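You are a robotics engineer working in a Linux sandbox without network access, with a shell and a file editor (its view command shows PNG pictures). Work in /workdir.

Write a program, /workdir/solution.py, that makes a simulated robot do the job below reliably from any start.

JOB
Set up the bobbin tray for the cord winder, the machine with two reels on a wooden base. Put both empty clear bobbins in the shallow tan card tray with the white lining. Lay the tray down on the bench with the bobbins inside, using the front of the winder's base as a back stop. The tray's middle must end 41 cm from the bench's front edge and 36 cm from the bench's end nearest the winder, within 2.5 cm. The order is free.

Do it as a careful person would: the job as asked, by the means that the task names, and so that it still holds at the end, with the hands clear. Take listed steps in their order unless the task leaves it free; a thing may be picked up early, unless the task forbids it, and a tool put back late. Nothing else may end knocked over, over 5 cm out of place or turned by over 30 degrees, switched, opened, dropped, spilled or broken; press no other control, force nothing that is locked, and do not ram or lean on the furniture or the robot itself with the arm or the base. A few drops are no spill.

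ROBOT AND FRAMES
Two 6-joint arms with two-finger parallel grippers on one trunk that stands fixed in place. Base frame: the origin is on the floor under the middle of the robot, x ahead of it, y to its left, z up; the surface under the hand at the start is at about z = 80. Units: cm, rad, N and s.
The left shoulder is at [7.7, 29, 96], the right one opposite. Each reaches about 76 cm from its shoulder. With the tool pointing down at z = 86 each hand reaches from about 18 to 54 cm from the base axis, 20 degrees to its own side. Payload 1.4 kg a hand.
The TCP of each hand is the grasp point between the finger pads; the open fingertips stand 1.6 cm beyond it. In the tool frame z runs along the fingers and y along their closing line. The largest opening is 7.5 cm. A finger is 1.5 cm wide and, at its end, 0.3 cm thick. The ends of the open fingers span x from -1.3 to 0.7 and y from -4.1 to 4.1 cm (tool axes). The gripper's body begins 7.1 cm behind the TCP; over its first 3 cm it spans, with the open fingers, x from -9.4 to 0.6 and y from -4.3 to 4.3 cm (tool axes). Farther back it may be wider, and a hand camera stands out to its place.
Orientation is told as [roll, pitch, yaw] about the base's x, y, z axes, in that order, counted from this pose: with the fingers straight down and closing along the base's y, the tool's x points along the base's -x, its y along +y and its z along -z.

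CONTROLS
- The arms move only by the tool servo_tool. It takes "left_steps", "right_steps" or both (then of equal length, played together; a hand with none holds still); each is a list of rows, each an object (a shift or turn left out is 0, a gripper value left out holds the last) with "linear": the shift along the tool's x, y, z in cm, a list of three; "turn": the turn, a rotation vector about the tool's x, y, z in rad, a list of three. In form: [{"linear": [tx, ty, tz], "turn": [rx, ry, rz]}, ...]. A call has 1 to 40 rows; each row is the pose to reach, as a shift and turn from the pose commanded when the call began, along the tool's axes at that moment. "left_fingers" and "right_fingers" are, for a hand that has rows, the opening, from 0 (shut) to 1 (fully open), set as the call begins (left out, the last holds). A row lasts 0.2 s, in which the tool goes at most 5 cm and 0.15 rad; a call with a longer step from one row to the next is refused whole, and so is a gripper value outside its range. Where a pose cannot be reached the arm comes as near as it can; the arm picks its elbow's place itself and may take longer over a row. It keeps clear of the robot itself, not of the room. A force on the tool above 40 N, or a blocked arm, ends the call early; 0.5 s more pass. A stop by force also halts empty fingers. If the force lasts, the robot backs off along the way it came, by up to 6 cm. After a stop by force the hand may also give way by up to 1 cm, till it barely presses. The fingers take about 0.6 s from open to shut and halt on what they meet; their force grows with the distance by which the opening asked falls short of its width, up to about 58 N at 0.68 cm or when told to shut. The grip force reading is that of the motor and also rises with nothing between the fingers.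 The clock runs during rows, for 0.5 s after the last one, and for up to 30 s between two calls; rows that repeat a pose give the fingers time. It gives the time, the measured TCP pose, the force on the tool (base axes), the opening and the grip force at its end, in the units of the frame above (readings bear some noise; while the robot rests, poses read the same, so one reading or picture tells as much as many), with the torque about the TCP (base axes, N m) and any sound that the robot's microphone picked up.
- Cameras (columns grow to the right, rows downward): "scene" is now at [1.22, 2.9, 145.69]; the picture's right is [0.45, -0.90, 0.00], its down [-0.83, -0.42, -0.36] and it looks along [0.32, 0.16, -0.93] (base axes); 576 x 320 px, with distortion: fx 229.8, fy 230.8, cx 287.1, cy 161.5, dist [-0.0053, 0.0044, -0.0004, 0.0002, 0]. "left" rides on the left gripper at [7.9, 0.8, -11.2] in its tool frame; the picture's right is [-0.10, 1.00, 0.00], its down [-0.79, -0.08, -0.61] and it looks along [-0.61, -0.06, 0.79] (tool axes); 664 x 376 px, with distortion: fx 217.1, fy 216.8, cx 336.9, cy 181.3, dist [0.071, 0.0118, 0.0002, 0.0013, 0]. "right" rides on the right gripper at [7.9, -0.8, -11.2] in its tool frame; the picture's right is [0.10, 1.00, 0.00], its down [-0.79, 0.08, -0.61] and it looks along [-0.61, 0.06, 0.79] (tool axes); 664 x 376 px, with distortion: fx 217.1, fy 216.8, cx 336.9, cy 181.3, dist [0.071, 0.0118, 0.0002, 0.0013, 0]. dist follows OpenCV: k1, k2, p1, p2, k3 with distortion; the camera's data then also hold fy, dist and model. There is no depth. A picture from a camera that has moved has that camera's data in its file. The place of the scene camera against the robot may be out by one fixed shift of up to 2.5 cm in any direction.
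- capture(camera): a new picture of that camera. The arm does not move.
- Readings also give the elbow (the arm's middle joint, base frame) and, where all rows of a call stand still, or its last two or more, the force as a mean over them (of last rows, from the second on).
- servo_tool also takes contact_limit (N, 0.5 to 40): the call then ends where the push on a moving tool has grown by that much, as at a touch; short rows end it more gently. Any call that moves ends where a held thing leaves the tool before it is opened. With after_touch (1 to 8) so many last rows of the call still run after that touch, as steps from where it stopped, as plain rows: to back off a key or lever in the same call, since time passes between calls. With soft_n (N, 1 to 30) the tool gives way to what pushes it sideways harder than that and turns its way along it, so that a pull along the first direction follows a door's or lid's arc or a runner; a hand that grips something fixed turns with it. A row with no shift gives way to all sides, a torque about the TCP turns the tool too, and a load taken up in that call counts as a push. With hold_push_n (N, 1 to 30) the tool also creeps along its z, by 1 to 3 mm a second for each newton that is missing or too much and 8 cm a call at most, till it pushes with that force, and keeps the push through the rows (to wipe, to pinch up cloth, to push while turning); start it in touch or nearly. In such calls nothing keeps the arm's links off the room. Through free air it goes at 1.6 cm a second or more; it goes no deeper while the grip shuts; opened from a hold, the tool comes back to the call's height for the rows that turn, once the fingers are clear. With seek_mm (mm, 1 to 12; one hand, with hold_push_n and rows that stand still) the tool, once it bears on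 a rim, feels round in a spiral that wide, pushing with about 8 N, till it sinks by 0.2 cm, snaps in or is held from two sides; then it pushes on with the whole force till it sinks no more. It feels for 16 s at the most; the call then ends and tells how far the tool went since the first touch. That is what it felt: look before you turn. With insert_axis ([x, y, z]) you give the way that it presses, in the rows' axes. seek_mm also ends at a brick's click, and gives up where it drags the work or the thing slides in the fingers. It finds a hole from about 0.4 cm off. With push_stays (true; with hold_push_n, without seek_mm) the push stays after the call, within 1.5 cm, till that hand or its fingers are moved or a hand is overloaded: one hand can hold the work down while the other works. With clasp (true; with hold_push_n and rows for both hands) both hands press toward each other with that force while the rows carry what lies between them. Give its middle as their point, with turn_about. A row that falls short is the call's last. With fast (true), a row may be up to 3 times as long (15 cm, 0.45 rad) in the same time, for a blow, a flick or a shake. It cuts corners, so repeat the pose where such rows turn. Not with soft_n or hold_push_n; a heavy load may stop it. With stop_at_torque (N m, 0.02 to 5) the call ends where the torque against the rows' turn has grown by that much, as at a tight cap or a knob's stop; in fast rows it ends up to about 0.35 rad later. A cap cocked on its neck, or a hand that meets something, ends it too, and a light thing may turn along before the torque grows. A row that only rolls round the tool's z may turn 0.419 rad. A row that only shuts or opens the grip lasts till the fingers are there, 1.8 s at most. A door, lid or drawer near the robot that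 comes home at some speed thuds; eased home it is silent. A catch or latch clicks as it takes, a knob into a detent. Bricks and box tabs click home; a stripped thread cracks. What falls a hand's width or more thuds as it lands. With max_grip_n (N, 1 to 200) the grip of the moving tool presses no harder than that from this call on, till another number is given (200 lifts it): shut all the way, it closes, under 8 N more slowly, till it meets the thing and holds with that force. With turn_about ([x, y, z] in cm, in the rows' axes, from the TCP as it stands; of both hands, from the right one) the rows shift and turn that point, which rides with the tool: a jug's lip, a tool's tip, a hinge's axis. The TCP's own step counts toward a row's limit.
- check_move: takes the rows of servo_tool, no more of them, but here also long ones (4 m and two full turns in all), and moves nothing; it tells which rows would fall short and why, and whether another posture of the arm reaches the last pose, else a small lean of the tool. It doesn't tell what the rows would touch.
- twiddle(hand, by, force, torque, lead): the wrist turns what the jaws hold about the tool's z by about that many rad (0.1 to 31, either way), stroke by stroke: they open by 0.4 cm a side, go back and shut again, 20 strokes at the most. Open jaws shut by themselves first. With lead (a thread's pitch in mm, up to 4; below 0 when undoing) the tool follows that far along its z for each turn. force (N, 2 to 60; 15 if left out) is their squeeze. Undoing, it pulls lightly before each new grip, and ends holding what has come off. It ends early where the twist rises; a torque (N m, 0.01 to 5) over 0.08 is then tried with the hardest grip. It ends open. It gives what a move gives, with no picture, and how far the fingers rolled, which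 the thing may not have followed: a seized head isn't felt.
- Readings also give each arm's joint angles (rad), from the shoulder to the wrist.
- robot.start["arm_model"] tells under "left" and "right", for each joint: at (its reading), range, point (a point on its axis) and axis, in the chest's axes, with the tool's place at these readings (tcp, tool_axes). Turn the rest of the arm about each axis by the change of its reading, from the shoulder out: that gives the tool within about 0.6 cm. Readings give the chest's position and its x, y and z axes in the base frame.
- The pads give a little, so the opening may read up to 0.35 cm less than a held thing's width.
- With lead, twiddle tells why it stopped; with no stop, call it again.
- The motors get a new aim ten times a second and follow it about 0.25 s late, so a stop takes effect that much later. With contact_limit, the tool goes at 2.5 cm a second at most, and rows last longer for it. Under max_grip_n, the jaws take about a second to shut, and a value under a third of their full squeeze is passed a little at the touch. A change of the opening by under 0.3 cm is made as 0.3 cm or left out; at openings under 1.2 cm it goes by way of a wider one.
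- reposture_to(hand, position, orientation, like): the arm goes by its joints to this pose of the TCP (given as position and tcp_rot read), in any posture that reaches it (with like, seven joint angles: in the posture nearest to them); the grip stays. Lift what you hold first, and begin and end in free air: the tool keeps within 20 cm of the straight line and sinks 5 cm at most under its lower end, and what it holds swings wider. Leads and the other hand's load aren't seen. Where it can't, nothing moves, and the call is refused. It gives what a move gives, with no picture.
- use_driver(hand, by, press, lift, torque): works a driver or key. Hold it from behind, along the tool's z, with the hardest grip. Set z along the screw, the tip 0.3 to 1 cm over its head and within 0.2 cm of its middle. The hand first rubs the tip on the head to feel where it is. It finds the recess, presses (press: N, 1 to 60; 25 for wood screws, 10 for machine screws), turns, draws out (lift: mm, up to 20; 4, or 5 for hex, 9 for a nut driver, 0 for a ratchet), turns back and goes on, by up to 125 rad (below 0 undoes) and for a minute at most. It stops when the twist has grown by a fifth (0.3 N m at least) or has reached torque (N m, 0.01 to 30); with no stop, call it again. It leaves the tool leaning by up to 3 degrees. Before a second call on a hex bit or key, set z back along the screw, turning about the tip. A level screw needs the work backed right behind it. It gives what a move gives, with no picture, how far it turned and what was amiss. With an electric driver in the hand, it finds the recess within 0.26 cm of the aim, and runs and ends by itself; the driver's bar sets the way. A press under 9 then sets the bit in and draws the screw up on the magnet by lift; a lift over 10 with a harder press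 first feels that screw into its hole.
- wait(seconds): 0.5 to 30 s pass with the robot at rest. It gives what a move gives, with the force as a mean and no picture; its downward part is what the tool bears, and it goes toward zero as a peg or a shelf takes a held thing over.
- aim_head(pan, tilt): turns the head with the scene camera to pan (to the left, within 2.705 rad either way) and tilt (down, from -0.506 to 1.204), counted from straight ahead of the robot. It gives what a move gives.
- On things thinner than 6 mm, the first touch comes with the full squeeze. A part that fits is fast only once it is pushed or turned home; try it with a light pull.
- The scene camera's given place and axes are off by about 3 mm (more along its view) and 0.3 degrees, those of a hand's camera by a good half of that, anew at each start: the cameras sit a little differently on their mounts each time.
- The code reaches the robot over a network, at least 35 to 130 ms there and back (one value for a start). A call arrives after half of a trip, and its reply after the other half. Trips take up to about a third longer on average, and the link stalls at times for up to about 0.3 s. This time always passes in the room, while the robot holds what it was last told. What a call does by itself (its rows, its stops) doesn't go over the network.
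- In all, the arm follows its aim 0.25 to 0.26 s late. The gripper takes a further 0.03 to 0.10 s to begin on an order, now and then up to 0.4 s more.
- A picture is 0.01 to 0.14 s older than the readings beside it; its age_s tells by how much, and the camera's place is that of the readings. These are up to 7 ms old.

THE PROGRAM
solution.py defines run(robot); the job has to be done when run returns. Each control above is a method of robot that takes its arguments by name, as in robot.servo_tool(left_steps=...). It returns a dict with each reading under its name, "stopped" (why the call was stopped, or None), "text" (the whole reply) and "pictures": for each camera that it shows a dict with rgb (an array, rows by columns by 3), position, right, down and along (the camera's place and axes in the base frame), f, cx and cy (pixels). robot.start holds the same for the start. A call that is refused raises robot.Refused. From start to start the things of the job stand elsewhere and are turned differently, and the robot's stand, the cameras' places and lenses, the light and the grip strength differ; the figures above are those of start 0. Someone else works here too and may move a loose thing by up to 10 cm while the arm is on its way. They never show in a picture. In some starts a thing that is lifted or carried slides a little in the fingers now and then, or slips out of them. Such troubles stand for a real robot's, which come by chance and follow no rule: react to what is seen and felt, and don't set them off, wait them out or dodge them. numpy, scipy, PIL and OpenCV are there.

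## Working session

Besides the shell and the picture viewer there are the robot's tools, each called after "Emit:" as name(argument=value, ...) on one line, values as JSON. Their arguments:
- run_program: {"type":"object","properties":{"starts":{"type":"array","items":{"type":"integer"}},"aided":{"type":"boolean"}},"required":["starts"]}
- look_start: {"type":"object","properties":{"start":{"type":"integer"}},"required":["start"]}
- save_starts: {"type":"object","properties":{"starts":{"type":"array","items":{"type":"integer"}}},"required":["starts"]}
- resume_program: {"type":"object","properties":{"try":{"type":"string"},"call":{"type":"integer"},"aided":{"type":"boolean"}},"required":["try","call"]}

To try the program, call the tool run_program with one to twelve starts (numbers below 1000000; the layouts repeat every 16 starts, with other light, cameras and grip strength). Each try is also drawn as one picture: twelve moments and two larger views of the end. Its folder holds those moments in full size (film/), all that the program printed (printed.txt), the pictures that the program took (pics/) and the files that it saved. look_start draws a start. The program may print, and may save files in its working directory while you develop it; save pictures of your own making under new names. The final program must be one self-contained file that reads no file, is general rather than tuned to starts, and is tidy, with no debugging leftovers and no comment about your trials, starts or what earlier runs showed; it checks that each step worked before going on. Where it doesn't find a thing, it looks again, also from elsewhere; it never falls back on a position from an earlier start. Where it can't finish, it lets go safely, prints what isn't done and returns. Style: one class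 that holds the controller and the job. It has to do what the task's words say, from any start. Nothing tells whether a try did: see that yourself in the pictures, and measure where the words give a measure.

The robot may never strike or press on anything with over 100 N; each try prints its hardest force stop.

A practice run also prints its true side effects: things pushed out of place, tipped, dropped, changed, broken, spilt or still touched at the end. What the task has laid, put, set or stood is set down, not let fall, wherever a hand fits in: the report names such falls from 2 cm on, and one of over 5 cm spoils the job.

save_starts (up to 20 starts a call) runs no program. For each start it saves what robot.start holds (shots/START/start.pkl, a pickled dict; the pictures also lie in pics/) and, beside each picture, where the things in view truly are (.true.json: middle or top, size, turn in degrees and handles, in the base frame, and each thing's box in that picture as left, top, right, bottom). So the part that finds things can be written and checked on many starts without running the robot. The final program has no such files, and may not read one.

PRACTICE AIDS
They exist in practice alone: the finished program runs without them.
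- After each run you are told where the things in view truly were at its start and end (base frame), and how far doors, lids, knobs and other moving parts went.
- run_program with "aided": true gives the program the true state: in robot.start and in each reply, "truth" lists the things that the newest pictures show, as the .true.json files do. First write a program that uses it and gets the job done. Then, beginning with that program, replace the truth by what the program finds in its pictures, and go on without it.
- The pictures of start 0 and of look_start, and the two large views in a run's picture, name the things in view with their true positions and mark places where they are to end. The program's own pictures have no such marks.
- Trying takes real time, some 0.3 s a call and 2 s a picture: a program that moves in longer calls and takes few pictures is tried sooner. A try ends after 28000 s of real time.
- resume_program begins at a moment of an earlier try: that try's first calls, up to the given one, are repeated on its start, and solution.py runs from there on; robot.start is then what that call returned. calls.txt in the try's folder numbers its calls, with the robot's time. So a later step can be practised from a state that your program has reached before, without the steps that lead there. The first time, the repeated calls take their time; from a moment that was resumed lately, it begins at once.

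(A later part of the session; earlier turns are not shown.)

Emit:
run_program(starts=[1,2,5,6,8,9], aided=true)

```text
start 1: the program ran to its end; ended at 96 s after 86 calls; force stops 0; side effects: none; picture: runs/004_start1/film.png
truly, at the start (base frame, cm): empty bobbin middle [46.4, -17.4, 82.2], turned -112.0 degrees; kraft sample tray top [37.0, 0.1, 80.2], turned -90.0 degrees; empty bobbin middle [45.2, 8.1, 82.2], turned 1.0 degrees; kraft sample tray middle [37.0, 0.1, 81.9], turned -90.0 degrees; packing bench middle [68.8, -70.0, 40.0], turned -90.0 degrees; calculator middle [33.0, 20.0, 81.0], turned -96.0 degrees; rubber stamp middle [45.0, 23.0, 83.9], turned -82.0 degrees; blue cord cone middle [60.5, -30.0, 86.2], turned -90.0 degrees; wrapped ivory spool middle [55.4, -35.7, 81.4], turned 46.0 degrees; bead jar lid middle [59.0, 23.0, 88.9], turned -80.0 degrees; bead jar middle [59.0, 23.0, 84.6], turned -80.0 degrees; blossom twin pack middle [58.5, -41.1, 81.4], turned -52.0 degrees; wrapped coral spool middle [53.8, -46.4, 81.4], turned 72.0 degrees; wrapped lilac spool middle [52.7, -50.9, 81.4], turned 174.0 degrees
truly, at the end (base frame, cm): empty bobbin middle [50.7, 9.0, 81.7], turned -167.0 degrees; kraft sample tray top [48.1, 10.3, 80.2], turned -76.0 degrees; empty bobbin middle [48.1, 15.4, 81.7], turned 10.0 degrees; kraft sample tray middle [48.1, 10.3, 81.9], turned -76.0 degrees; packing bench middle [68.8, -70.0, 40.0], turned -90.0 degrees; calculator middle [33.0, 20.0, 81.0], turned -96.0 degrees; rubber stamp middle [45.0, 23.0, 83.9], turned -82.0 degrees; order card middle [35.0, -60.0, 80.0], turned -90.0 degrees; wrapped coral spool middle [53.8, -46.4, 81.4], turned 72.0 degrees; wrapped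 ivory spool middle [55.4, -35.7, 81.4], turned 46.0 degrees; wrapped lilac spool middle [52.7, -50.9, 81.4], turned 174.0 degrees; blossom twin pack middle [58.5, -41.1, 81.4], turned -52.0 degrees; blue cord cone middle [60.5, -30.0, 86.2], turned -90.0 degrees; bead jar lid middle [59.0, 23.0, 88.9], turned -80.0 degrees; bead jar middle [59.0, 23.0, 84.6], turned -80.0 degrees; clear pack of orange cord middle [58.7, -53.6, 81.5], turned -90.0 degrees
truly, parts that move: supply reel crank turns from 0 (shut) to 360 (open) degrees: 0 at the start, 0 to 0 on the way, 0 at the end; winder crank turns from 0 (shut) to 360 (open) degrees: 0 at the start, 0 to 0 on the way, 0 at the end; counter reset button slides from 0 (shut) to 2 (open) mm: -0 at the start, -0 to -0 on the way, -0 at the end; left cone cupboard door turns from 0 (shut) to 108 (open) degrees: 0 at the start, 0 to 0 on the way, 0 at the end
p 5.37 0.2  
t=68.0 left [34.9   8.58 87.65] lag [-0.44  0.14 -0.24] [0.2 0.2 0.1] F [-2.7, 1.8, 1.3] gap 3.89 0.1  
t=69.0 left [35.12  8.51 87.85] lag [-0.32  0.05 -0.19] [ 0.  -0.1  0.3] F [-2.0, 1.6, -1.1] gap 3.89 0.0  
t=71.0 left [35.16  8.48 83.16] lag [ 0.16 -0.12  0.36] [-0.3 -0.4  0.2] F [-0.5, 0.0, 2.4] gap 3.89 0.0  
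t=72.2 left [34.99  8.64 82.8 ] lag [ 0.15 -0.08  0.36] [-0.3 -0.4  0.2] F [-0.1, -0.9, 2.3] gap 3.89 0.0  
t=75.2 left [34.98  8.66 82.65] lag [ 0.14 -0.06  0.21] [-0.3 -0.4  0.1] F [-0.5, -0.4, 1.5] gap 0.22 33.5  
[{'name': 'kraft sample tray', 'centre': [37.3, -0.7, 82.4], 'size': [17.3, 10.5, 3.8], 'yaw': -89.0, 'tilt': 4, 'foot_top_z': [80.0, 84.9]}] [([40.7, -1.9, 82.3], 94), ([37.1, 2.5, 83.2], 37)]
t=76.8 left [34.39  9.19 85.11] lag [-0.45  0.47 -0.83] [ 1.1  1.  -0.2] F [-1.5, 1.5, -3.0] gap 0.22 33.8  
[([36.7, 0.0, 84.5], -89.0, 2)]
t=81.2 left [59.59  2.44 85.88] lag [-0.41 -0.06  0.08] [0.4 0.1 0.1] F [-6.8, 3.7, -0.8] gap 0.22 33.8  
[([61.9, -6.7, 85.2], -89.0, 3)] [([65.3, -7.9, 84.9], 92), ([65.3, -0.7, 84.6], 92)]
t=82.9 left [60.67  2.7  83.07] lag [-0.33  0.2   0.57] [ 0.4  0.1 -0. ] F [-6.3, 3.3, 0.4] gap 0.22 33.1  
[([63.0, -6.4, 82.4], -89.0, 3)]
t=84.2 left [61.59  2.47 82.98] lag [-0.21 -0.03  0.48] [ 0.2 -0.4  0. ] F [-11.8, 7.0, 0.4] gap 0.22 34.1  
[([63.9, -6.6, 82.4], -89.0, 3)]
t=85.2 left [62.37  2.4  83.02] lag [-0.23 -0.1   0.52] [ 0.1 -0.4 -0. ] F [-9.6, 5.4, -0.1] gap 0.22 33.2  
[([64.6, -6.7, 82.4], -89.0, 3)]
t=86.2 left [63.1   2.3  83.08] lag [-0.3  -0.2   0.58] [ 0.3 -0.2 -0.4] F [-2.6, 0.5, 0.9] gap 0.22 33.5  
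[([65.2, -6.8, 82.4], -90.0, 3)]
t=87.2 left [63.34  2.26 83.23] lag [-0.86 -0.24  0.73] [ 1.   0.9 -0.6] F [-15.8, 8.2, 1.5] gap 0.22 33.2  
[([65.3, -6.8, 82.4], -90.0, 4)]
t=88.2 left [62.39  2.8  81.51] lag [-2.61  0.3  -0.99] [ 3.7  5.6 -0.9] F [-4.3, -0.7, 4.3] gap 0.22 33.1  
[([65.3, -6.8, 82.3], -90.0, 5)]
t=90.6 left [62.98  2.28 82.38] lag [-2.02 -0.22 -0.12] [ 3.4  3.7 -0.9] F [-6.1, 2.5, -0.4] gap 3.02 0.4  ['left hand out of reach, approached as far as the arm can: row 1 (row 1: the arm is stretched; short by 0.0 cm and 0.122 rad)']
t=91.4 left [62.97  2.29 82.38] lag [ 1.99  0.01 -8.  ] [-0.  -0.  -0.1] F [-5.5, 3.0, 0.8] gap 3.02 0.2  ['left hand out of reach, approached as far as the arm can: row 1 (row 1: the arm is stretched; short by 2.7 cm and 0.0 rad)']
t=96.0 left [ 27.15  38.04 102.41] lag [0.15 0.04 0.41] [0.9 1.8 0.1] F [0.1, -1.3, -1.8] gap 3.02 0.0

start 2: the program ran to its end; ended at 108 s after 90 calls; force stops 0; side effects: none; picture: runs/004_start2/film.png
truly, at the start (base frame, cm): empty bobbin middle [50.6, -16.3, 82.2], turned 1.0 degrees; kraft sample tray top [42.3, -4.2, 80.2], turned -90.0 degrees; empty bobbin middle [49.1, 20.6, 82.2], turned 74.0 degrees; kraft sample tray middle [42.3, -4.2, 81.9], turned -90.0 degrees; packing bench middle [73.8, -60.0, 40.0], turned -90.0 degrees; order card middle [40.0, -50.0, 80.0], turned -90.0 degrees; calculator middle [38.0, 30.0, 81.0], turned -96.0 degrees; rubber stamp middle [50.0, 33.0, 83.9], turned -82.0 degrees; marker pen middle [42.0, -70.0, 80.9], turned -90.0 degrees; wrapped lilac spool middle [57.7, -40.9, 81.4], turned 174.0 degrees; wrapped coral spool middle [58.8, -36.4, 81.4], turned 72.0 degrees; wrapped dusky rose spool middle [59.9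, -54.2, 81.5], turned -17.0 degrees; bead jar lid middle [64.0, 33.0, 88.9], turned -80.0 degrees; bead jar middle [64.0, 33.0, 84.6], turned -80.0 degrees; clear pack of orange cord middle [63.7, -43.6, 81.5], turned -90.0 degrees; wrapped plum spool middle [64.6, -55.4, 81.5], turned -111.0 degrees
truly, at the end (base frame, cm): empty bobbin middle [70.4, 0.4, 82.5], turned -7.0 degrees; kraft sample tray top [70.1, 3.6, 80.2], turned -90.0 degrees; empty bobbin middle [70.7, 6.7, 82.5], turned 80.0 degrees; kraft sample tray middle [70.2, 3.6, 81.9], turned -90.0 degrees; packing bench middle [73.8, -60.0, 40.0], turned -90.0 degrees; calculator middle [38.0, 30.0, 81.0], turned -96.0 degrees; order card middle [40.0, -50.0, 80.0], turned -90.0 degrees; rubber stamp middle [50.0, 33.0, 83.9], turned -82.0 degrees; wrapped lilac spool middle [57.7, -40.9, 81.4], turned 174.0 degrees; wrapped coral spool middle [58.8, -36.4, 81.4], turned 72.0 degrees; bead jar lid middle [64.0, 33.0, 88.9], turned -80.0 degrees; wrapped ivory spool middle [60.4, -25.7, 81.4], turned 46.0 degrees; marker pen middle [42.0, -70.0, 80.9], turned -90.0 degrees; bead jar middle [64.0, 33.0, 84.6], turned -80.0 degrees; wrapped dusky rose spool middle [59.9, -54.2, 81.5], turned -17.0 degrees; blossom twin pack middle [63.5, -31.1, 81.4], turned -52.0 degrees
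truly, parts that move: counter reset button slides from 0 (shut) to 2 (open) mm: -0 at the start, -0 to -0 on the way, -0 at the end; supply reel crank turns from 0 (shut) to 360 (open) degrees: 0 at the start, 0 to 0 on the way, 0 at the end; winder crank turns from 0 (shut) to 360 (open) degrees: 0 at the start, 0 to 0 on the way, 0 at the end
 0.05 -0.41] [-0.2  0.7 -0. ] F [0.3, 0.9, -3.3] gap 7.5 0.0  
t=74.0 left [38.26 -0.98 94.14] lag [-0.04  0.22  0.24] [-0.4 -0.3 -0.1] F [-4.6, 5.0, -2.4] gap 7.48 0.2  
t=76.2 left [34.37  4.22 91.49] lag [ 0.07 -0.08 -0.31] [0.1 0.7 0.2] F [3.6, -5.4, 0.6] gap 7.48 0.1  
t=77.9 left [40.22  4.48 87.97] lag [-0.08  0.18  0.17] [-0.1 -0.1  0.1] F [-1.1, 2.6, 0.6] gap 5.67 0.1  
t=79.0 left [40.24  4.32 87.82] lag [-0.14  0.2   0.19] [ 0. -0.  0.] F [-5.8, 5.8, 0.4] gap 4.17 0.0  
t=80.9 left [40.44  4.13 83.33] lag [ 0.14 -0.17  0.53] [-0.4 -0.4  0.1] F [-0.3, -0.9, 2.0] gap 3.86 0.0  
t=82.0 left [40.3   4.27 82.75] lag [ 0.14 -0.2   0.48] [-0.4 -0.3  0. ] F [-0.3, -1.0, 1.7] gap 3.86 0.0  
t=85.0 left [40.34  4.02 82.71] lag [ 0.18 -0.45  0.44] [-1.3 -0.7  0.1] F [-2.3, 1.0, 0.9] gap 0.22 31.8  
[{'name': 'kraft sample tray', 'centre': [42.7, -4.1, 82.0], 'size': [17.3, 10.5, 3.8], 'yaw': -89.0, 'tilt': 1, 'foot_top_z': [80.0, 84.0]}] [([43.0, -7.2, 82.5], 1), ([43.2, -0.9, 82.6], 1)]
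t=86.7 left [39.65  4.85 84.72] lag [-0.51  0.38 -1.05] [ 1.1  1.5 -0.1] F [-0.5, -0.3, -3.6] gap 0.22 31.1  
[([42.0, -3.2, 83.4], -88.0, 4)]
t=91.3 left [64.72 12.51 85.94] lag [-0.28  0.01  0.14] [0.4 0.2 0.2] F [-8.4, 2.9, -0.7] gap 0.22 31.2  
[([66.8, 3.9, 84.5], -88.0, 4)] [([67.1, 0.7, 84.9], 4), ([67.2, 7.0, 85.2], 4)]
t=93.2 left [66.11 12.32 83.5 ] lag [ 0.11 -0.18  1.  ] [-0.4 -0.7  0.1] F [-8.5, 3.2, 1.4] gap 0.22 31.6  
[([68.1, 3.6, 82.3], -88.0, 2)]
t=94.4 left [66.98 12.16 83.38] lag [ 0.18 -0.34  0.88] [-0.6 -1.   0.1] F [-9.4, 3.2, 1.2] gap 0.22 31.0  
[([69.0, 3.4, 82.2], -88.0, 2)]
t=95.6 left [67.8  12.19 83.4 ] lag [ 0.2  -0.31  0.9 ] [-0.7 -1.   0.1] F [-15.7, 4.7, 1.4] gap 0.22 30.7  
[([69.8, 3.4, 82.2], -88.0, 2)]
t=96.8 left [68.38 12.3  83.46] lag [-0.02 -0.2   0.96] [-0.5 -0.4 -0.3] F [-11.6, 3.1, 2.0] gap 0.22 31.4  
[([70.1, 3.5, 82.2], -89.0, 2)]
t=98.0 left [68.75 12.33 83.6 ] lag [-0.45 -0.17  1.1 ] [-0.2  0.6 -0.7] F [-2.4, -0.1, 3.0] gap 0.24 31.9  
[([70.3, 3.6, 82.3], -90.0, 3)]
t=99.2 left [69.43 12.16 83.89] lag [-0.57 -0.34  1.39] [-0.4  0.4 -0.8] F [-6.4, 1.0, 3.6] gap 0.25 32.1  
[([70.3, 3.5, 82.3], -90.0, 3)]
t=101.2 left [69.69 12.38 82.42] lag [-0.31 -0.12 -0.08] [-0.2  0.2 -0.4] F [1.4, -0.5, 0.3] gap 3.05 0.1  
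t=103.3 left [68.21 12.64 91.02] lag [0.21 0.14 0.52] [-0.2 -0.7 -0.2] F [-4.3, 1.5, 1.2] gap 3.05 0.1  
t=107.7 left [ 27.2   38.04 101.97] lag [ 0.2   0.04 -0.03] [ 0.2 -0.2  0.1] F [4.0, -0.3, 2.6] gap 3.05 0.1

start 5: the program ran to its end; ended at 98 s after 88 calls; force stops 0; side effects: none; picture: runs/004_start5/film.png
truly, at the start (base frame, cm): empty bobbin middle [40.3, -30.5, 82.2], turned -68.0 degrees; kraft sample tray top [37.8, -12.2, 80.2], turned -90.0 degrees; empty bobbin middle [43.8, 13.4, 82.2], turned 166.0 degrees; kraft sample tray middle [37.8, -12.2, 81.9], turned -90.0 degrees; packing bench middle [68.8, -70.0, 40.0], turned -90.0 degrees; calculator middle [33.0, 20.0, 81.0], turned -96.0 degrees; rubber stamp middle [45.0, 23.0, 83.9], turned -82.0 degrees; wrapped ivory spool middle [55.4, -35.7, 81.4], turned 46.0 degrees; blue cord cone middle [60.5, -30.0, 86.2], turned -90.0 degrees; bead jar lid middle [59.0, 23.0, 88.9], turned -80.0 degrees; wrapped coral spool middle [53.8, -46.4, 81.4], turned 72.0 degrees; blossom twin pack middle [58.5, -41.1, 81.4], turned -52.0 degrees; bead jar middle [59.0, 23.0, 84.6], turned -80.0 degrees; wrapped lilac spool middle [52.7, -50.9, 81.4], turned 174.0 degrees; order card middle [35.0, -60.0, 80.0], turned -90.0 degrees; camel twin pack middle [65.9, -40.3, 81.4], turned -52.0 degrees
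truly, at the end (base frame, cm): empty bobbin middle [65.4, -9.2, 82.5], turned -67.0 degrees; kraft sample tray top [65.1, -6.1, 80.2], turned -90.0 degrees; empty bobbin middle [65.4, -3.1, 82.5], turned 178.0 degrees; kraft sample tray middle [65.1, -6.1, 81.9], turned -90.0 degrees; packing bench middle [68.8, -70.0, 40.0], turned -90.0 degrees; calculator middle [33.0, 20.0, 81.0], turned -96.0 degrees; rubber stamp middle [45.0, 23.0, 83.9], turned -82.0 degrees; order card middle [35.0, -60.0, 80.0], turned -90.0 degrees; wrapped coral spool middle [53.8, -46.4, 81.4], turned 72.0 degrees; wrapped ivory spool middle [55.4, -35.7, 81.4], turned 46.0 degrees; wrapped lilac spool middle [52.7, -50.9, 81.4], turned 174.0 degrees; bead jar lid middle [59.0, 23.0, 88.9], turned -80.0 degrees; blossom twin pack middle [58.5, -41.1, 81.4], turned -52.0 degrees; blue cord cone middle [60.5, -30.0, 86.2], turned -90.0 degrees; bead jar middle [59.0, 23.0, 84.6], turned -80.0 degrees; clear pack of orange cord middle [58.7, -53.6, 81.5], turned -90.0 degrees
truly, parts that move: supply reel crank turns from 0 (shut) to 360 (open) degrees: 0 at the start, 0 to 0 on the way, 0 at the end; winder crank turns from 0 (shut) to 360 (open) degrees: 0 at the start, 0 to 0 on the way, 0 at the end; counter reset button slides from 0 (shut) to 2 (open) mm: -0 at the start, -0 to -0 on the way, -0 at the end
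4] [-0.1  0.5 -0.1] F [0.0, 1.5, -2.4] gap 7.47 0.2  
t=67.4 left [33.95 -9.19 94.19] lag [0.15 0.01 0.29] [-0.3 -0.5  0. ] F [-5.8, 9.0, -3.5] gap 7.44 0.1  
t=69.4 left [29.87 -3.68 91.46] lag [ 0.07  0.02 -0.34] [0.7 0.8 0.1] F [2.6, -4.8, 0.9] gap 7.44 0.1  
t=70.9 left [35.54 -3.54 87.82] lag [-0.26  0.16  0.02] [ 0.4 -0.3  0. ] F [-3.2, 6.1, -1.6] gap 5.48 0.0  
t=71.8 left [35.89 -3.82 87.93] lag [-0.17  0.04  0.15] [-0.1 -0.3  0.2] F [-2.5, 2.7, -0.1] gap 4.0 0.1  
t=73.7 left [35.89 -3.86 83.47] lag [ 0.09 -0.16  0.67] [-0.4 -0.4  0.3] F [-0.7, 0.2, 1.7] gap 3.7 0.1  
t=74.7 left [35.74 -3.67 82.74] lag [ 0.03 -0.13  0.61] [-0.4 -0.4  0.2] F [-0.1, 0.6, 2.0] gap 3.7 0.1  
t=77.5 left [35.8  -3.69 82.56] lag [ 0.09 -0.15  0.43] [-0.6 -0.5  0.2] F [-0.5, -0.9, 0.8] gap 0.22 29.8  
[{'name': 'kraft sample tray', 'centre': [37.9, -12.0, 81.9], 'size': [17.3, 10.5, 3.8], 'yaw': -90.0, 'tilt': 0, 'foot_top_z': [80.0, 83.8]}] [([38.0, -15.1, 82.5], 0), ([38.1, -9.0, 82.5], 0)]
t=79.1 left [35.43 -3.08 84.61] lag [-0.28  0.46 -1.02] [1.4 0.7 0.2] F [-0.3, 0.2, -3.1] gap 0.22 30.1  
[([37.5, -11.3, 83.5], -90.0, 2)]
t=83.3 left [59.81  2.51 85.95] lag [-0.19  0.01  0.15] [ 0.1 -0.   0.4] F [-8.6, 4.8, -1.5] gap 0.22 30.1  
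[([61.8, -6.0, 85.2], -90.0, 1)] [([61.9, -9.1, 85.8], 1), ([62.0, -3.0, 85.8], 1)]
t=84.9 left [60.63  2.57 82.85] lag [-0.37  0.07  0.35] [0.2 0.3 0.3] F [-6.5, 3.8, -0.9] gap 0.22 29.2  
[([62.6, -5.9, 82.1], -90.0, 1)]
t=86.1 left [61.62  2.55 82.7 ] lag [-0.18  0.05  0.2 ] [ 0.  -0.1  0.3] F [-12.4, 6.6, -0.3] gap 0.22 29.7  
[([63.6, -6.0, 82.0], -90.0, 1)]
t=87.1 left [62.44  2.51 82.73] lag [-0.16  0.01  0.23] [ 0.1 -0.1  0.4] F [-13.7, 7.7, 1.0] gap 0.22 30.1  
[([64.4, -5.9, 82.0], -90.0, 1)]
t=88.1 left [63.2   2.43 82.76] lag [-0.2  -0.07  0.26] [ 0.  -0.1  0.3] F [-3.5, 1.4, -1.0] gap 0.22 29.7  
[([65.2, -6.1, 82.0], -90.0, 1)]
t=89.1 left [63.36  2.46 82.9 ] lag [-0.84 -0.04  0.4 ] [0.5 1.2 0.1] F [-10.3, 4.4, 1.3] gap 0.22 29.7  
[([65.3, -6.1, 82.1], -90.0, 2)]
t=90.1 left [63.45  2.47 83.06] lag [-1.55 -0.03  0.56] [ 0.9  2.7 -0.1] F [-11.4, 4.2, 3.3] gap 0.22 30.0  
[([65.3, -6.1, 82.2], -90.0, 4)]
t=91.9 left [64.92  2.25 83.04] lag [-0.08 -0.25  0.54] [-0.4 -0.3  0. ] F [-5.8, 1.5, 0.8] gap 3.03 0.0  
t=93.8 left [63.19  2.69 89.7 ] lag [ 0.19  0.19 -0.8 ] [ 0.2  0.8 -0.2] F [-1.9, 2.1, -1.6] gap 3.03 0.1  
t=98.2 left [ 26.98  37.97 101.72] lag [-0.02 -0.03 -0.28] [ 0.2  0.3 -0. ] F [1.1, -0.3, -1.2] gap 3.03 0.0

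start 6: the program ran to its end; ended at 98 s after 86 calls; force stops 0; side effects: none; picture: runs/004_start6/film.png
truly, at the start (base frame, cm): empty bobbin middle [44.5, -27.4, 82.2], turned 108.0 degrees; kraft sample tray top [35.2, -9.7, 80.2], turned -90.0 degrees; empty bobbin middle [47.0, -0.6, 82.2], turned -28.0 degrees; kraft sample tray middle [35.2, -9.7, 81.9], turned -90.0 degrees; packing bench middle [63.8, -70.0, 40.0], turned -90.0 degrees; order card middle [30.0, -60.0, 80.0], turned -90.0 degrees; calculator middle [28.0, 20.0, 81.0], turned -96.0 degrees; rubber stamp middle [40.0, 23.0, 83.9], turned -82.0 degrees; wrapped lilac spool middle [47.7, -50.9, 81.4], turned 174.0 degrees; wrapped coral spool middle [48.8, -46.4, 81.4], turned 72.0 degrees; bead jar lid middle [54.0, 23.0, 88.9], turned -80.0 degrees; wrapped dusky rose spool middle [49.9, -64.2, 81.5], turned -17.0 degrees; marker pen middle [32.0, -80.0, 80.9], turned -90.0 degrees; clear pack of orange cord middle [53.7, -53.6, 81.5], turned -90.0 degrees; wrapped ivory spool middle [50.4, -35.7, 81.4], turned 46.0 degrees; bead jar middle [54.0, 23.0, 84.6], turned -80.0 degrees
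truly, at the end (base frame, cm): empty bobbin middle [61.2, -9.0, 82.5], turned 117.0 degrees; kraft sample tray top [60.1, -5.9, 80.2], turned -90.0 degrees; empty bobbin middle [60.9, -2.5, 82.5], turned -6.0 degrees; kraft sample tray middle [60.2, -5.9, 81.9], turned -90.0 degrees; packing bench middle [63.8, -70.0, 40.0], turned -90.0 degrees; calculator middle [28.0, 20.0, 81.0], turned -96.0 degrees; rubber stamp middle [40.0, 23.0, 83.9], turned -82.0 degrees; wrapped coral spool middle [48.8, -46.4, 81.4], turned 72.0 degrees; order card middle [30.0, -60.0, 80.0], turned -90.0 degrees; wrapped ivory spool middle [50.4, -35.7, 81.4], turned 46.0 degrees; wrapped lilac spool middle [47.7, -50.9, 81.4], turned 174.0 degrees; bead jar lid middle [54.0, 23.0, 88.9], turned -80.0 degrees; blossom twin pack middle [53.5, -41.1, 81.4], turned -52.0 degrees; blue cord cone middle [55.5, -30.0, 86.2], turned -90.0 degrees; bead jar middle [54.0, 23.0, 84.6], turned -80.0 degrees; clear pack of orange cord middle [53.7, -53.6, 81.5], turned -90.0 degrees
truly, parts that move: counter reset button slides from 0 (shut) to 2 (open) mm: -0 at the start, -0 to -0 on the way, -0 at the end; winder crank turns from 0 (shut) to 360 (open) degrees: 0 at the start, 0 to 0 on the way, 0 at the end; supply reel crank turns from 0 (shut) to 360 (open) degrees: 0 at the start, 0 to 0 on the way, 0 at the end
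0.12 -0.18] [-0.3  0.5 -0. ] F [-1.5, 1.9, -1.0] gap 7.46 0.1  
t=66.9 left [31.27 -6.43 94.08] lag [0.07 0.27 0.18] [-0.2 -0.   0.1] F [-6.3, 8.4, -2.2] gap 7.46 0.0  
t=69.0 left [27.21 -1.28 91.64] lag [ 0.01 -0.08 -0.16] [ 0.4  0.7 -0. ] F [1.6, -4.6, -1.2] gap 7.46 0.0  
t=70.6 left [33.26 -1.04 88.04] lag [0.06 0.16 0.24] [-0.1 -0.3  0.1] F [-0.6, 2.2, -0.7] gap 5.38 0.0  
t=71.5 left [33.2  -1.16 87.87] lag [0.06 0.2  0.31] [-0.1 -0.1 -0.1] F [-2.4, 5.2, -0.9] gap 3.86 0.1  
t=73.3 left [33.29 -1.39 83.43] lag [ 0.09 -0.19  0.63] [-0.6 -0.4 -0. ] F [0.0, 0.5, 1.5] gap 3.86 0.0  
t=74.3 left [33.11 -1.16 82.76] lag [-0.   -0.15  0.59] [-0.5 -0.3  0. ] F [0.6, -0.4, 1.5] gap 3.86 0.1  
t=77.3 left [33.13 -1.14 82.71] lag [ 0.02 -0.13  0.54] [-0.5 -0.3 -0. ] F [-1.2, 0.5, 1.3] gap 0.23 31.6  
[{'name': 'kraft sample tray', 'centre': [35.4, -9.1, 82.0], 'size': [17.3, 10.5, 3.8], 'yaw': -89.0, 'tilt': 1, 'foot_top_z': [80.0, 84.0]}] [([36.6, -12.2, 82.6], 1), ([36.1, -5.7, 82.5], 1)]
t=78.9 left [32.75 -0.45 84.84] lag [-0.36  0.56 -0.83] [ 1.5  0.9 -0. ] F [0.6, 0.2, -2.0] gap 0.23 31.8  
[([35.0, -8.4, 83.7], -89.0, 2)]
t=82.8 left [54.76  2.75 85.88] lag [-0.24  0.25  0.08] [0.5 0.3 0.2] F [-5.5, 3.4, 0.0] gap 0.23 32.6  
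[([56.8, -5.5, 85.1], -89.0, 1)] [([57.9, -8.6, 85.7], 1), ([57.5, -2.1, 85.6], 1)]
t=84.4 left [55.51  2.67 82.85] lag [-0.49  0.17  0.35] [0.5 0.3 0.1] F [-5.1, 3.1, 0.1] gap 0.23 31.9  
[([57.6, -5.5, 82.0], -89.0, 1)]
t=85.5 left [56.64  2.58 82.8 ] lag [-0.16  0.08  0.3 ] [ 0.2 -0.2  0.1] F [-5.7, 3.6, 0.3] gap 0.23 31.3  
[([58.7, -5.6, 82.0], -89.0, 1)]
t=86.5 left [57.35  2.5  82.82] lag [-0.25  0.    0.32] [ 0.3 -0.   0. ] F [-6.7, 4.8, 0.7] gap 0.23 31.3  
[([59.4, -5.7, 82.0], -89.0, 1)]
t=87.5 left [58.13  2.5  82.83] lag [-0.27  0.    0.33] [ 0.5  0.2 -0.2] F [-7.8, 5.5, 0.3] gap 0.23 31.3  
[([60.1, -5.7, 82.0], -89.0, 1)]
t=88.5 left [58.42  2.44 82.93] lag [-0.78 -0.06  0.43] [ 1.1  1.2 -0.7] F [-10.0, 4.2, 1.0] gap 0.23 31.7  
[([60.2, -5.9, 82.0], -90.0, 2)]
t=89.5 left [58.49  2.45 83.05] lag [-1.51 -0.05  0.55] [ 1.5  2.3 -0.9] F [-12.5, 6.9, 3.2] gap 0.23 31.5  
[([60.3, -5.9, 82.1], -90.0, 3)]
t=91.4 left [59.71  2.27 83.58] lag [-0.29 -0.23  1.08] [-0.2 -0.4 -0.2] F [-7.1, 4.2, 2.1] gap 3.04 0.1  
t=93.3 left [57.85  2.72 89.1 ] lag [-0.15  0.22 -1.4 ] [ 0.6  1.2 -0.1] F [-3.2, 3.8, -2.7] gap 3.04 0.0  
t=97.5 left [ 26.99  37.92 101.67] lag [-0.01 -0.08 -0.33] [0.1 0.6 0.1] F [2.5, -1.0, -0.9] gap 3.04 0.0

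start 8: the program ran to its end; ended at 94 s after 83 calls; force stops 0; side effects: none; picture: runs/004_start8/film.png
truly, at the start (base frame, cm): empty bobbin middle [42.8, -18.7, 82.2], turned 113.0 degrees; kraft sample tray top [35.2, -0.3, 80.2], turned -90.0 degrees; empty bobbin middle [40.9, 15.4, 82.2], turned 42.0 degrees; kraft sample tray middle [35.2, -0.3, 81.9], turned -90.0 degrees; packing bench middle [63.8, -70.0, 40.0], turned -90.0 degrees; calculator middle [28.0, 20.0, 81.0], turned -96.0 degrees; rubber stamp middle [40.0, 23.0, 83.9], turned -82.0 degrees; blue cord cone middle [55.5, -30.0, 86.2], turned -90.0 degrees; bead jar lid middle [54.0, 23.0, 88.9], turned -80.0 degrees; wrapped ivory spool middle [50.4, -35.7, 81.4], turned 46.0 degrees; bead jar middle [54.0, 23.0, 84.6], turned -80.0 degrees; blossom twin pack middle [53.5, -41.1, 81.4], turned -52.0 degrees; winder crank middle [71.1, -10.5, 92.8], turned to 0.0 degrees (shut 0.0, open 360.0); wrapped coral spool middle [48.8, -46.4, 81.4], turned 72.0 degrees
truly, at the end (base frame, cm): empty bobbin middle [61.3, -9.3, 82.5], turned 119.0 degrees; kraft sample tray top [60.0, -6.6, 80.2], turned -90.0 degrees; empty bobbin middle [60.6, -4.0, 82.5], turned 59.0 degrees; kraft sample tray middle [60.0, -6.6, 81.9], turned -90.0 degrees; packing bench middle [63.8, -70.0, 40.0], turned -90.0 degrees; calculator middle [28.0, 20.0, 81.0], turned -96.0 degrees; rubber stamp middle [40.0, 23.0, 83.9], turned -82.0 degrees; wrapped coral spool middle [48.8, -46.4, 81.4], turned 72.0 degrees; order card middle [30.0, -60.0, 80.0], turned -90.0 degrees; wrapped ivory spool middle [50.4, -35.7, 81.4], turned 46.0 degrees; wrapped lilac spool middle [47.7,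 -50.9, 81.4], turned 174.0 degrees; bead jar lid middle [54.0, 23.0, 88.9], turned -80.0 degrees; blossom twin pack middle [53.5, -41.1, 81.4], turned -52.0 degrees; blue cord cone middle [55.5, -30.0, 86.2], turned -90.0 degrees; bead jar middle [54.0, 23.0, 84.6], turned -80.0 degrees; clear pack of orange cord middle [53.7, -53.6, 81.5], turned -90.0 degrees
truly, parts that move: winder crank turns from 0 (shut) to 360 (open) degrees: 0 at the start, 0 to 0 on the way, 0 at the end; supply reel crank turns from 0 (shut) to 360 (open) degrees: 0 at the start, 0 to 0 on the way, 0 at the end; counter reset button slides from 0 (shut) to 2 (open) mm: -0 at the start, -0 to -0 on the way, -0 at the end
  ] [-0.3  0.2 -0. ] F [-2.6, 2.7, -2.8] gap 7.51 0.1  
t=61.9 left [31.07  2.88 94.3 ] lag [-0.13  0.18  0.4 ] [-0.4 -0.   0.1] F [-3.7, 5.2, -2.2] gap 7.48 0.1  
t=64.0 left [27.32  8.26 91.76] lag [ 0.12  0.06 -0.04] [ 0.3  0.8 -0.4] F [0.9, -2.7, 1.8] gap 7.48 0.0  
t=65.7 left [33.4   8.44 88.09] lag [0.2  0.24 0.29] [ 0.  -0.4  0.2] F [-3.3, 2.9, 1.1] gap 5.37 0.1  
t=66.6 left [33.17  8.06 87.79] lag [0.17 0.1  0.28] [-0.2 -0.2  0. ] F [-1.1, 2.6, 2.5] gap 3.88 0.0  
t=68.5 left [33.25  7.97 83.17] lag [ 0.05 -0.23  0.37] [-0.4 -0.3  0.1] F [-0.1, -0.6, 2.5] gap 3.88 0.0  
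t=69.4 left [33.12  8.12 82.92] lag [-0.03 -0.31  0.49] [-0.5 -0.4  0.2] F [-1.0, -0.9, 1.7] gap 3.88 0.0  
t=72.5 left [33.18  8.32 82.72] lag [ 0.03 -0.11  0.29] [-0.1 -0.4  0.1] F [-1.2, 0.3, 0.5] gap 0.24 29.7  
[{'name': 'kraft sample tray', 'centre': [35.5, -0.5, 82.1], 'size': [17.3, 10.5, 3.8], 'yaw': -89.0, 'tilt': 1, 'foot_top_z': [80.0, 84.1]}] [([36.6, -3.1, 82.7], 1), ([35.8, 2.2, 82.6], 1)]
t=74.2 left [32.81  8.84 85.18] lag [-0.34  0.41 -0.75] [ 1.3  1.  -0. ] F [-0.2, 0.8, -3.9] gap 0.24 29.2  
[([35.1, 0.2, 84.2], -88.0, 1)]
t=78.2 left [54.75  2.56 86.04] lag [-0.25  0.06  0.24] [ 0.4 -0.   0.2] F [-5.1, 3.2, -0.4] gap 0.24 29.3  
[([56.8, -6.2, 84.8], -88.0, 6)] [([58.0, -8.9, 85.3], 6), ([57.2, -3.6, 85.4], 6)]
t=79.9 left [55.92  2.48 83.51] lag [-0.08 -0.02  1.01] [-0.2 -0.8  0.2] F [-4.9, 3.3, 2.0] gap 0.24 29.3  
[([58.0, -6.4, 82.4], -88.0, 5)]
t=81.0 left [56.9   2.31 83.41] lag [ 0.1  -0.19  0.91] [-0.3 -1.4  0.3] F [-5.9, 3.2, 1.6] gap 0.24 29.9  
[([59.0, -6.5, 82.4], -88.0, 4)]
t=82.0 left [57.8   2.36 83.4 ] lag [ 0.2  -0.14  0.9 ] [-0.2 -1.4  0.3] F [-7.9, 5.7, 0.5] gap 0.24 29.6  
[([59.9, -6.5, 82.4], -88.0, 4)]
t=83.1 left [58.27  2.33 83.49] lag [-0.13 -0.17  0.99] [ 0.3 -0.9 -0.2] F [-7.1, 3.7, 1.4] gap 0.24 29.7  
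[([60.2, -6.6, 82.4], -89.0, 5)]
t=84.2 left [58.52  2.31 83.58] lag [-0.68 -0.19  1.08] [ 1.   0.1 -0.7] F [-12.2, 6.3, 3.5] gap 0.24 29.6  
[([60.3, -6.6, 82.4], -90.0, 6)]
t=85.2 left [58.6   2.33 83.73] lag [-1.4  -0.17  1.23] [ 1.6  1.5 -0.7] F [-14.6, 5.4, 5.0] gap 0.24 30.3  
[([60.3, -6.6, 82.5], -90.0, 7)]
t=87.5 left [58.47  2.23 83.9 ] lag [-1.53 -0.27  1.4 ] [ 1.7  1.6 -0.9] F [-2.7, 1.1, 0.4] gap 3.03 0.1  
t=89.5 left [58.11  2.71 89.01] lag [ 0.11  0.21 -1.49] [ 0.8  1.  -0.3] F [-1.3, 1.9, -2.1] gap 3.03 0.0  
t=93.7 left [ 27.    37.97 101.82] lag [ 0.   -0.03 -0.18] [0.3 0.3 0.1] F [0.3, -1.4, -2.3] gap 3.03 0.2

start 9: the program ran to its end; ended at 105 s after 95 calls; force stops 0; side effects: none; picture: runs/004_start9/film.png
truly, at the start (base frame, cm): empty bobbin middle [45.3, -13.6, 82.2], turned 142.0 degrees; kraft sample tray top [38.3, -1.4, 80.2], turned -90.0 degrees; empty bobbin middle [43.4, 13.6, 82.2], turned -54.0 degrees; kraft sample tray middle [38.3, -1.4, 81.9], turned -90.0 degrees; packing bench middle [68.8, -65.0, 40.0], turned -90.0 degrees; calculator middle [33.0, 25.0, 81.0], turned -96.0 degrees; order card middle [35.0, -55.0, 80.0], turned -90.0 degrees; rubber stamp middle [45.0, 28.0, 83.9], turned -82.0 degrees; wrapped lilac spool middle [52.7, -45.8, 81.4], turned 174.0 degrees; wrapped coral spool middle [53.8, -41.4, 81.4], turned 72.0 degrees; marker pen middle [37.0, -75.0, 80.9], turned -90.0 degrees; wrapped dusky rose spool middle [54.9, -59.2, 81.5], turned -17.0 degrees; bead jar middle [59.0, 28.0, 84.6], turned -80.0 degrees; clear pack of orange cord middle [58.7, -48.6, 81.5], turned -90.0 degrees; wrapped ivory spool middle [55.4, -30.6, 81.4], turned 46.0 degrees; blossom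 twin pack middle [58.5, -36.1, 81.4], turned -52.0 degrees
truly, at the end (base frame, cm): empty bobbin middle [65.5, -4.1, 82.5], turned 132.0 degrees; kraft sample tray top [65.0, -1.6, 80.2], turned -91.0 degrees; empty bobbin middle [64.8, 0.6, 82.5], turned -47.0 degrees; kraft sample tray middle [65.0, -1.6, 81.9], turned -91.0 degrees; packing bench middle [68.8, -65.0, 40.0], turned -90.0 degrees; calculator middle [33.0, 25.0, 81.0], turned -96.0 degrees; rubber stamp middle [45.0, 28.0, 83.9], turned -82.0 degrees; order card middle [35.0, -55.0, 80.0], turned -90.0 degrees; wrapped lilac spool middle [52.7, -45.8, 81.4], turned 174.0 degrees; wrapped coral spool middle [53.8, -41.4, 81.4], turned 72.0 degrees; bead jar lid middle [59.0, 28.0, 88.9], turned -80.0 degrees; wrapped ivory spool middle [55.4, -30.6, 81.4], turned 46.0 degrees; bead jar middle [59.0, 28.0, 84.6], turned -80.0 degrees; blossom twin pack middle [58.5, -36.1, 81.4], turned -52.0 degrees; blue cord cone middle [60.5, -25.0, 86.2], turned -90.0 degrees; clear pack of orange cord middle [58.7, -48.6, 81.5], turned -90.0 degrees
truly, parts that move: counter reset button slides from 0 (shut) to 2 (open) mm: -0 at the start, -0 to -0 on the way, -0 at the end; supply reel crank turns from 0 (shut) to 360 (open) degrees: 0 at the start, 0 to 0 on the way, 0 at the end; winder crank turns from 0 (shut) to 360 (open) degrees: 0 at the start, 0 to 0 on the way, 0 at the end
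-2.3, 0.8] gap 7.48 0.1  
t=76.3 left [35.95  7.34 88.13] lag [-0.15  0.14  0.33] [ 0.1 -0.2  0.2] F [0.9, -3.2, 2.7] gap 5.68 0.0  
t=77.4 left [36.1   7.2  87.48] lag [-0.15  0.14  0.01] [0.3 0.3 0.1] F [1.4, -0.8, 0.3] gap 3.87 0.0  
t=78.4 left [36.12  7.17 87.5 ] lag [-0.13  0.11 -0.29] [0.2 0.2 0.1] F [-0.3, 0.6, -1.9] gap 3.87 0.0  
t=80.2 left [36.26  6.97 83.24] lag [ 0.16 -0.23  0.44] [-0.4 -0.4  0.1] F [0.3, -0.4, 2.4] gap 3.87 0.0  
t=81.2 left [36.03  7.18 82.77] lag [ 0.09 -0.25  0.41] [-0.4 -0.3  0. ] F [-0.4, -0.4, 1.7] gap 3.87 0.0  
t=84.1 left [36.04  7.25 82.7 ] lag [ 0.1  -0.18  0.34] [-0.3 -0.4  0.1] F [0.2, -1.9, 2.5] gap 0.22 31.3  
[{'name': 'kraft sample tray', 'centre': [38.3, -2.2, 82.1], 'size': [17.3, 10.5, 3.8], 'yaw': -91.0, 'tilt': 1, 'foot_top_z': [80.0, 84.2]}] [([38.7, -4.8, 82.7], 1), ([37.9, 0.0, 82.6], 1)]
t=85.7 left [35.58  7.82 85.01] lag [-0.36  0.39 -0.85] [1.2 0.9 0. ] F [0.6, 1.0, -3.3] gap 0.22 31.0  
[([37.7, -1.6, 84.1], -91.0, 1)]
t=90.0 left [59.59  7.47 85.84] lag [-0.41 -0.03  0.04] [0.5 0.1 0.2] F [-11.2, 5.4, -1.0] gap 0.22 31.2  
[([61.9, -1.6, 85.1], -91.0, 0)] [([62.4, -4.1, 85.7], 0), ([61.6, 0.6, 85.7], 0)]
t=91.7 left [60.51  7.5  82.71] lag [-0.49  0.    0.21] [0.7 0.5 0.2] F [-0.1, -0.9, 0.7] gap 0.22 30.3  
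[([62.8, -1.5, 81.9], -91.0, 0)]
t=92.8 left [61.37  7.44 82.6 ] lag [-0.43 -0.06  0.1 ] [0.4 0.1 0.2] F [-5.6, 2.6, 0.4] gap 0.22 31.1  
[([63.7, -1.5, 81.9], -91.0, 0)]
t=93.8 left [62.27  7.46 82.63] lag [-0.33 -0.04  0.13] [0.4 0.1 0.2] F [-7.2, 3.5, -0.7] gap 0.22 31.1  
[([64.5, -1.5, 81.9], -91.0, 0)]
t=94.9 left [62.9   7.39 82.63] lag [-0.5  -0.11  0.13] [0.6 0.5 0.2] F [-14.7, 6.7, 0.7] gap 0.22 31.0  
[([65.1, -1.5, 81.9], -91.0, 0)]
t=95.9 left [63.01  7.37 82.85] lag [-1.19 -0.13  0.35] [1.1 1.9 0. ] F [-16.0, 4.7, 2.9] gap 0.22 31.1  
[([65.1, -1.6, 82.0], -91.0, 2)]
t=97.0 left [63.1   7.34 83.06] lag [-1.9  -0.16  0.56] [ 1.4  3.2 -0.2] F [-22.0, 7.2, 4.3] gap 0.22 31.9  
[([65.1, -1.6, 82.1], -91.0, 3)]
t=98.4 left [62.99  7.33 83.22] lag [-2.01 -0.17  0.72] [ 1.3  3.4 -0. ] F [-4.8, 1.9, 0.2] gap 3.04 0.2  ["left hand out of reach, approached as far as the arm can: row 1 (row 1: the arm can't take that pose from this posture; short by 0.0 cm and 0.07 rad)"]
t=100.5 left [63.12  7.69 88.72] lag [ 2.13  0.36 -2.5 ] [ 0.8  1.7 -0.3] F [-6.1, 3.3, -2.8] gap 3.04 0.1  
t=104.5 left [ 29.    38.27 100.99] lag [ 2.    0.27 -1.01] [0.  0.5 0.1] F [-0.7, -2.5, -3.5] gap 3.04 0.0
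```

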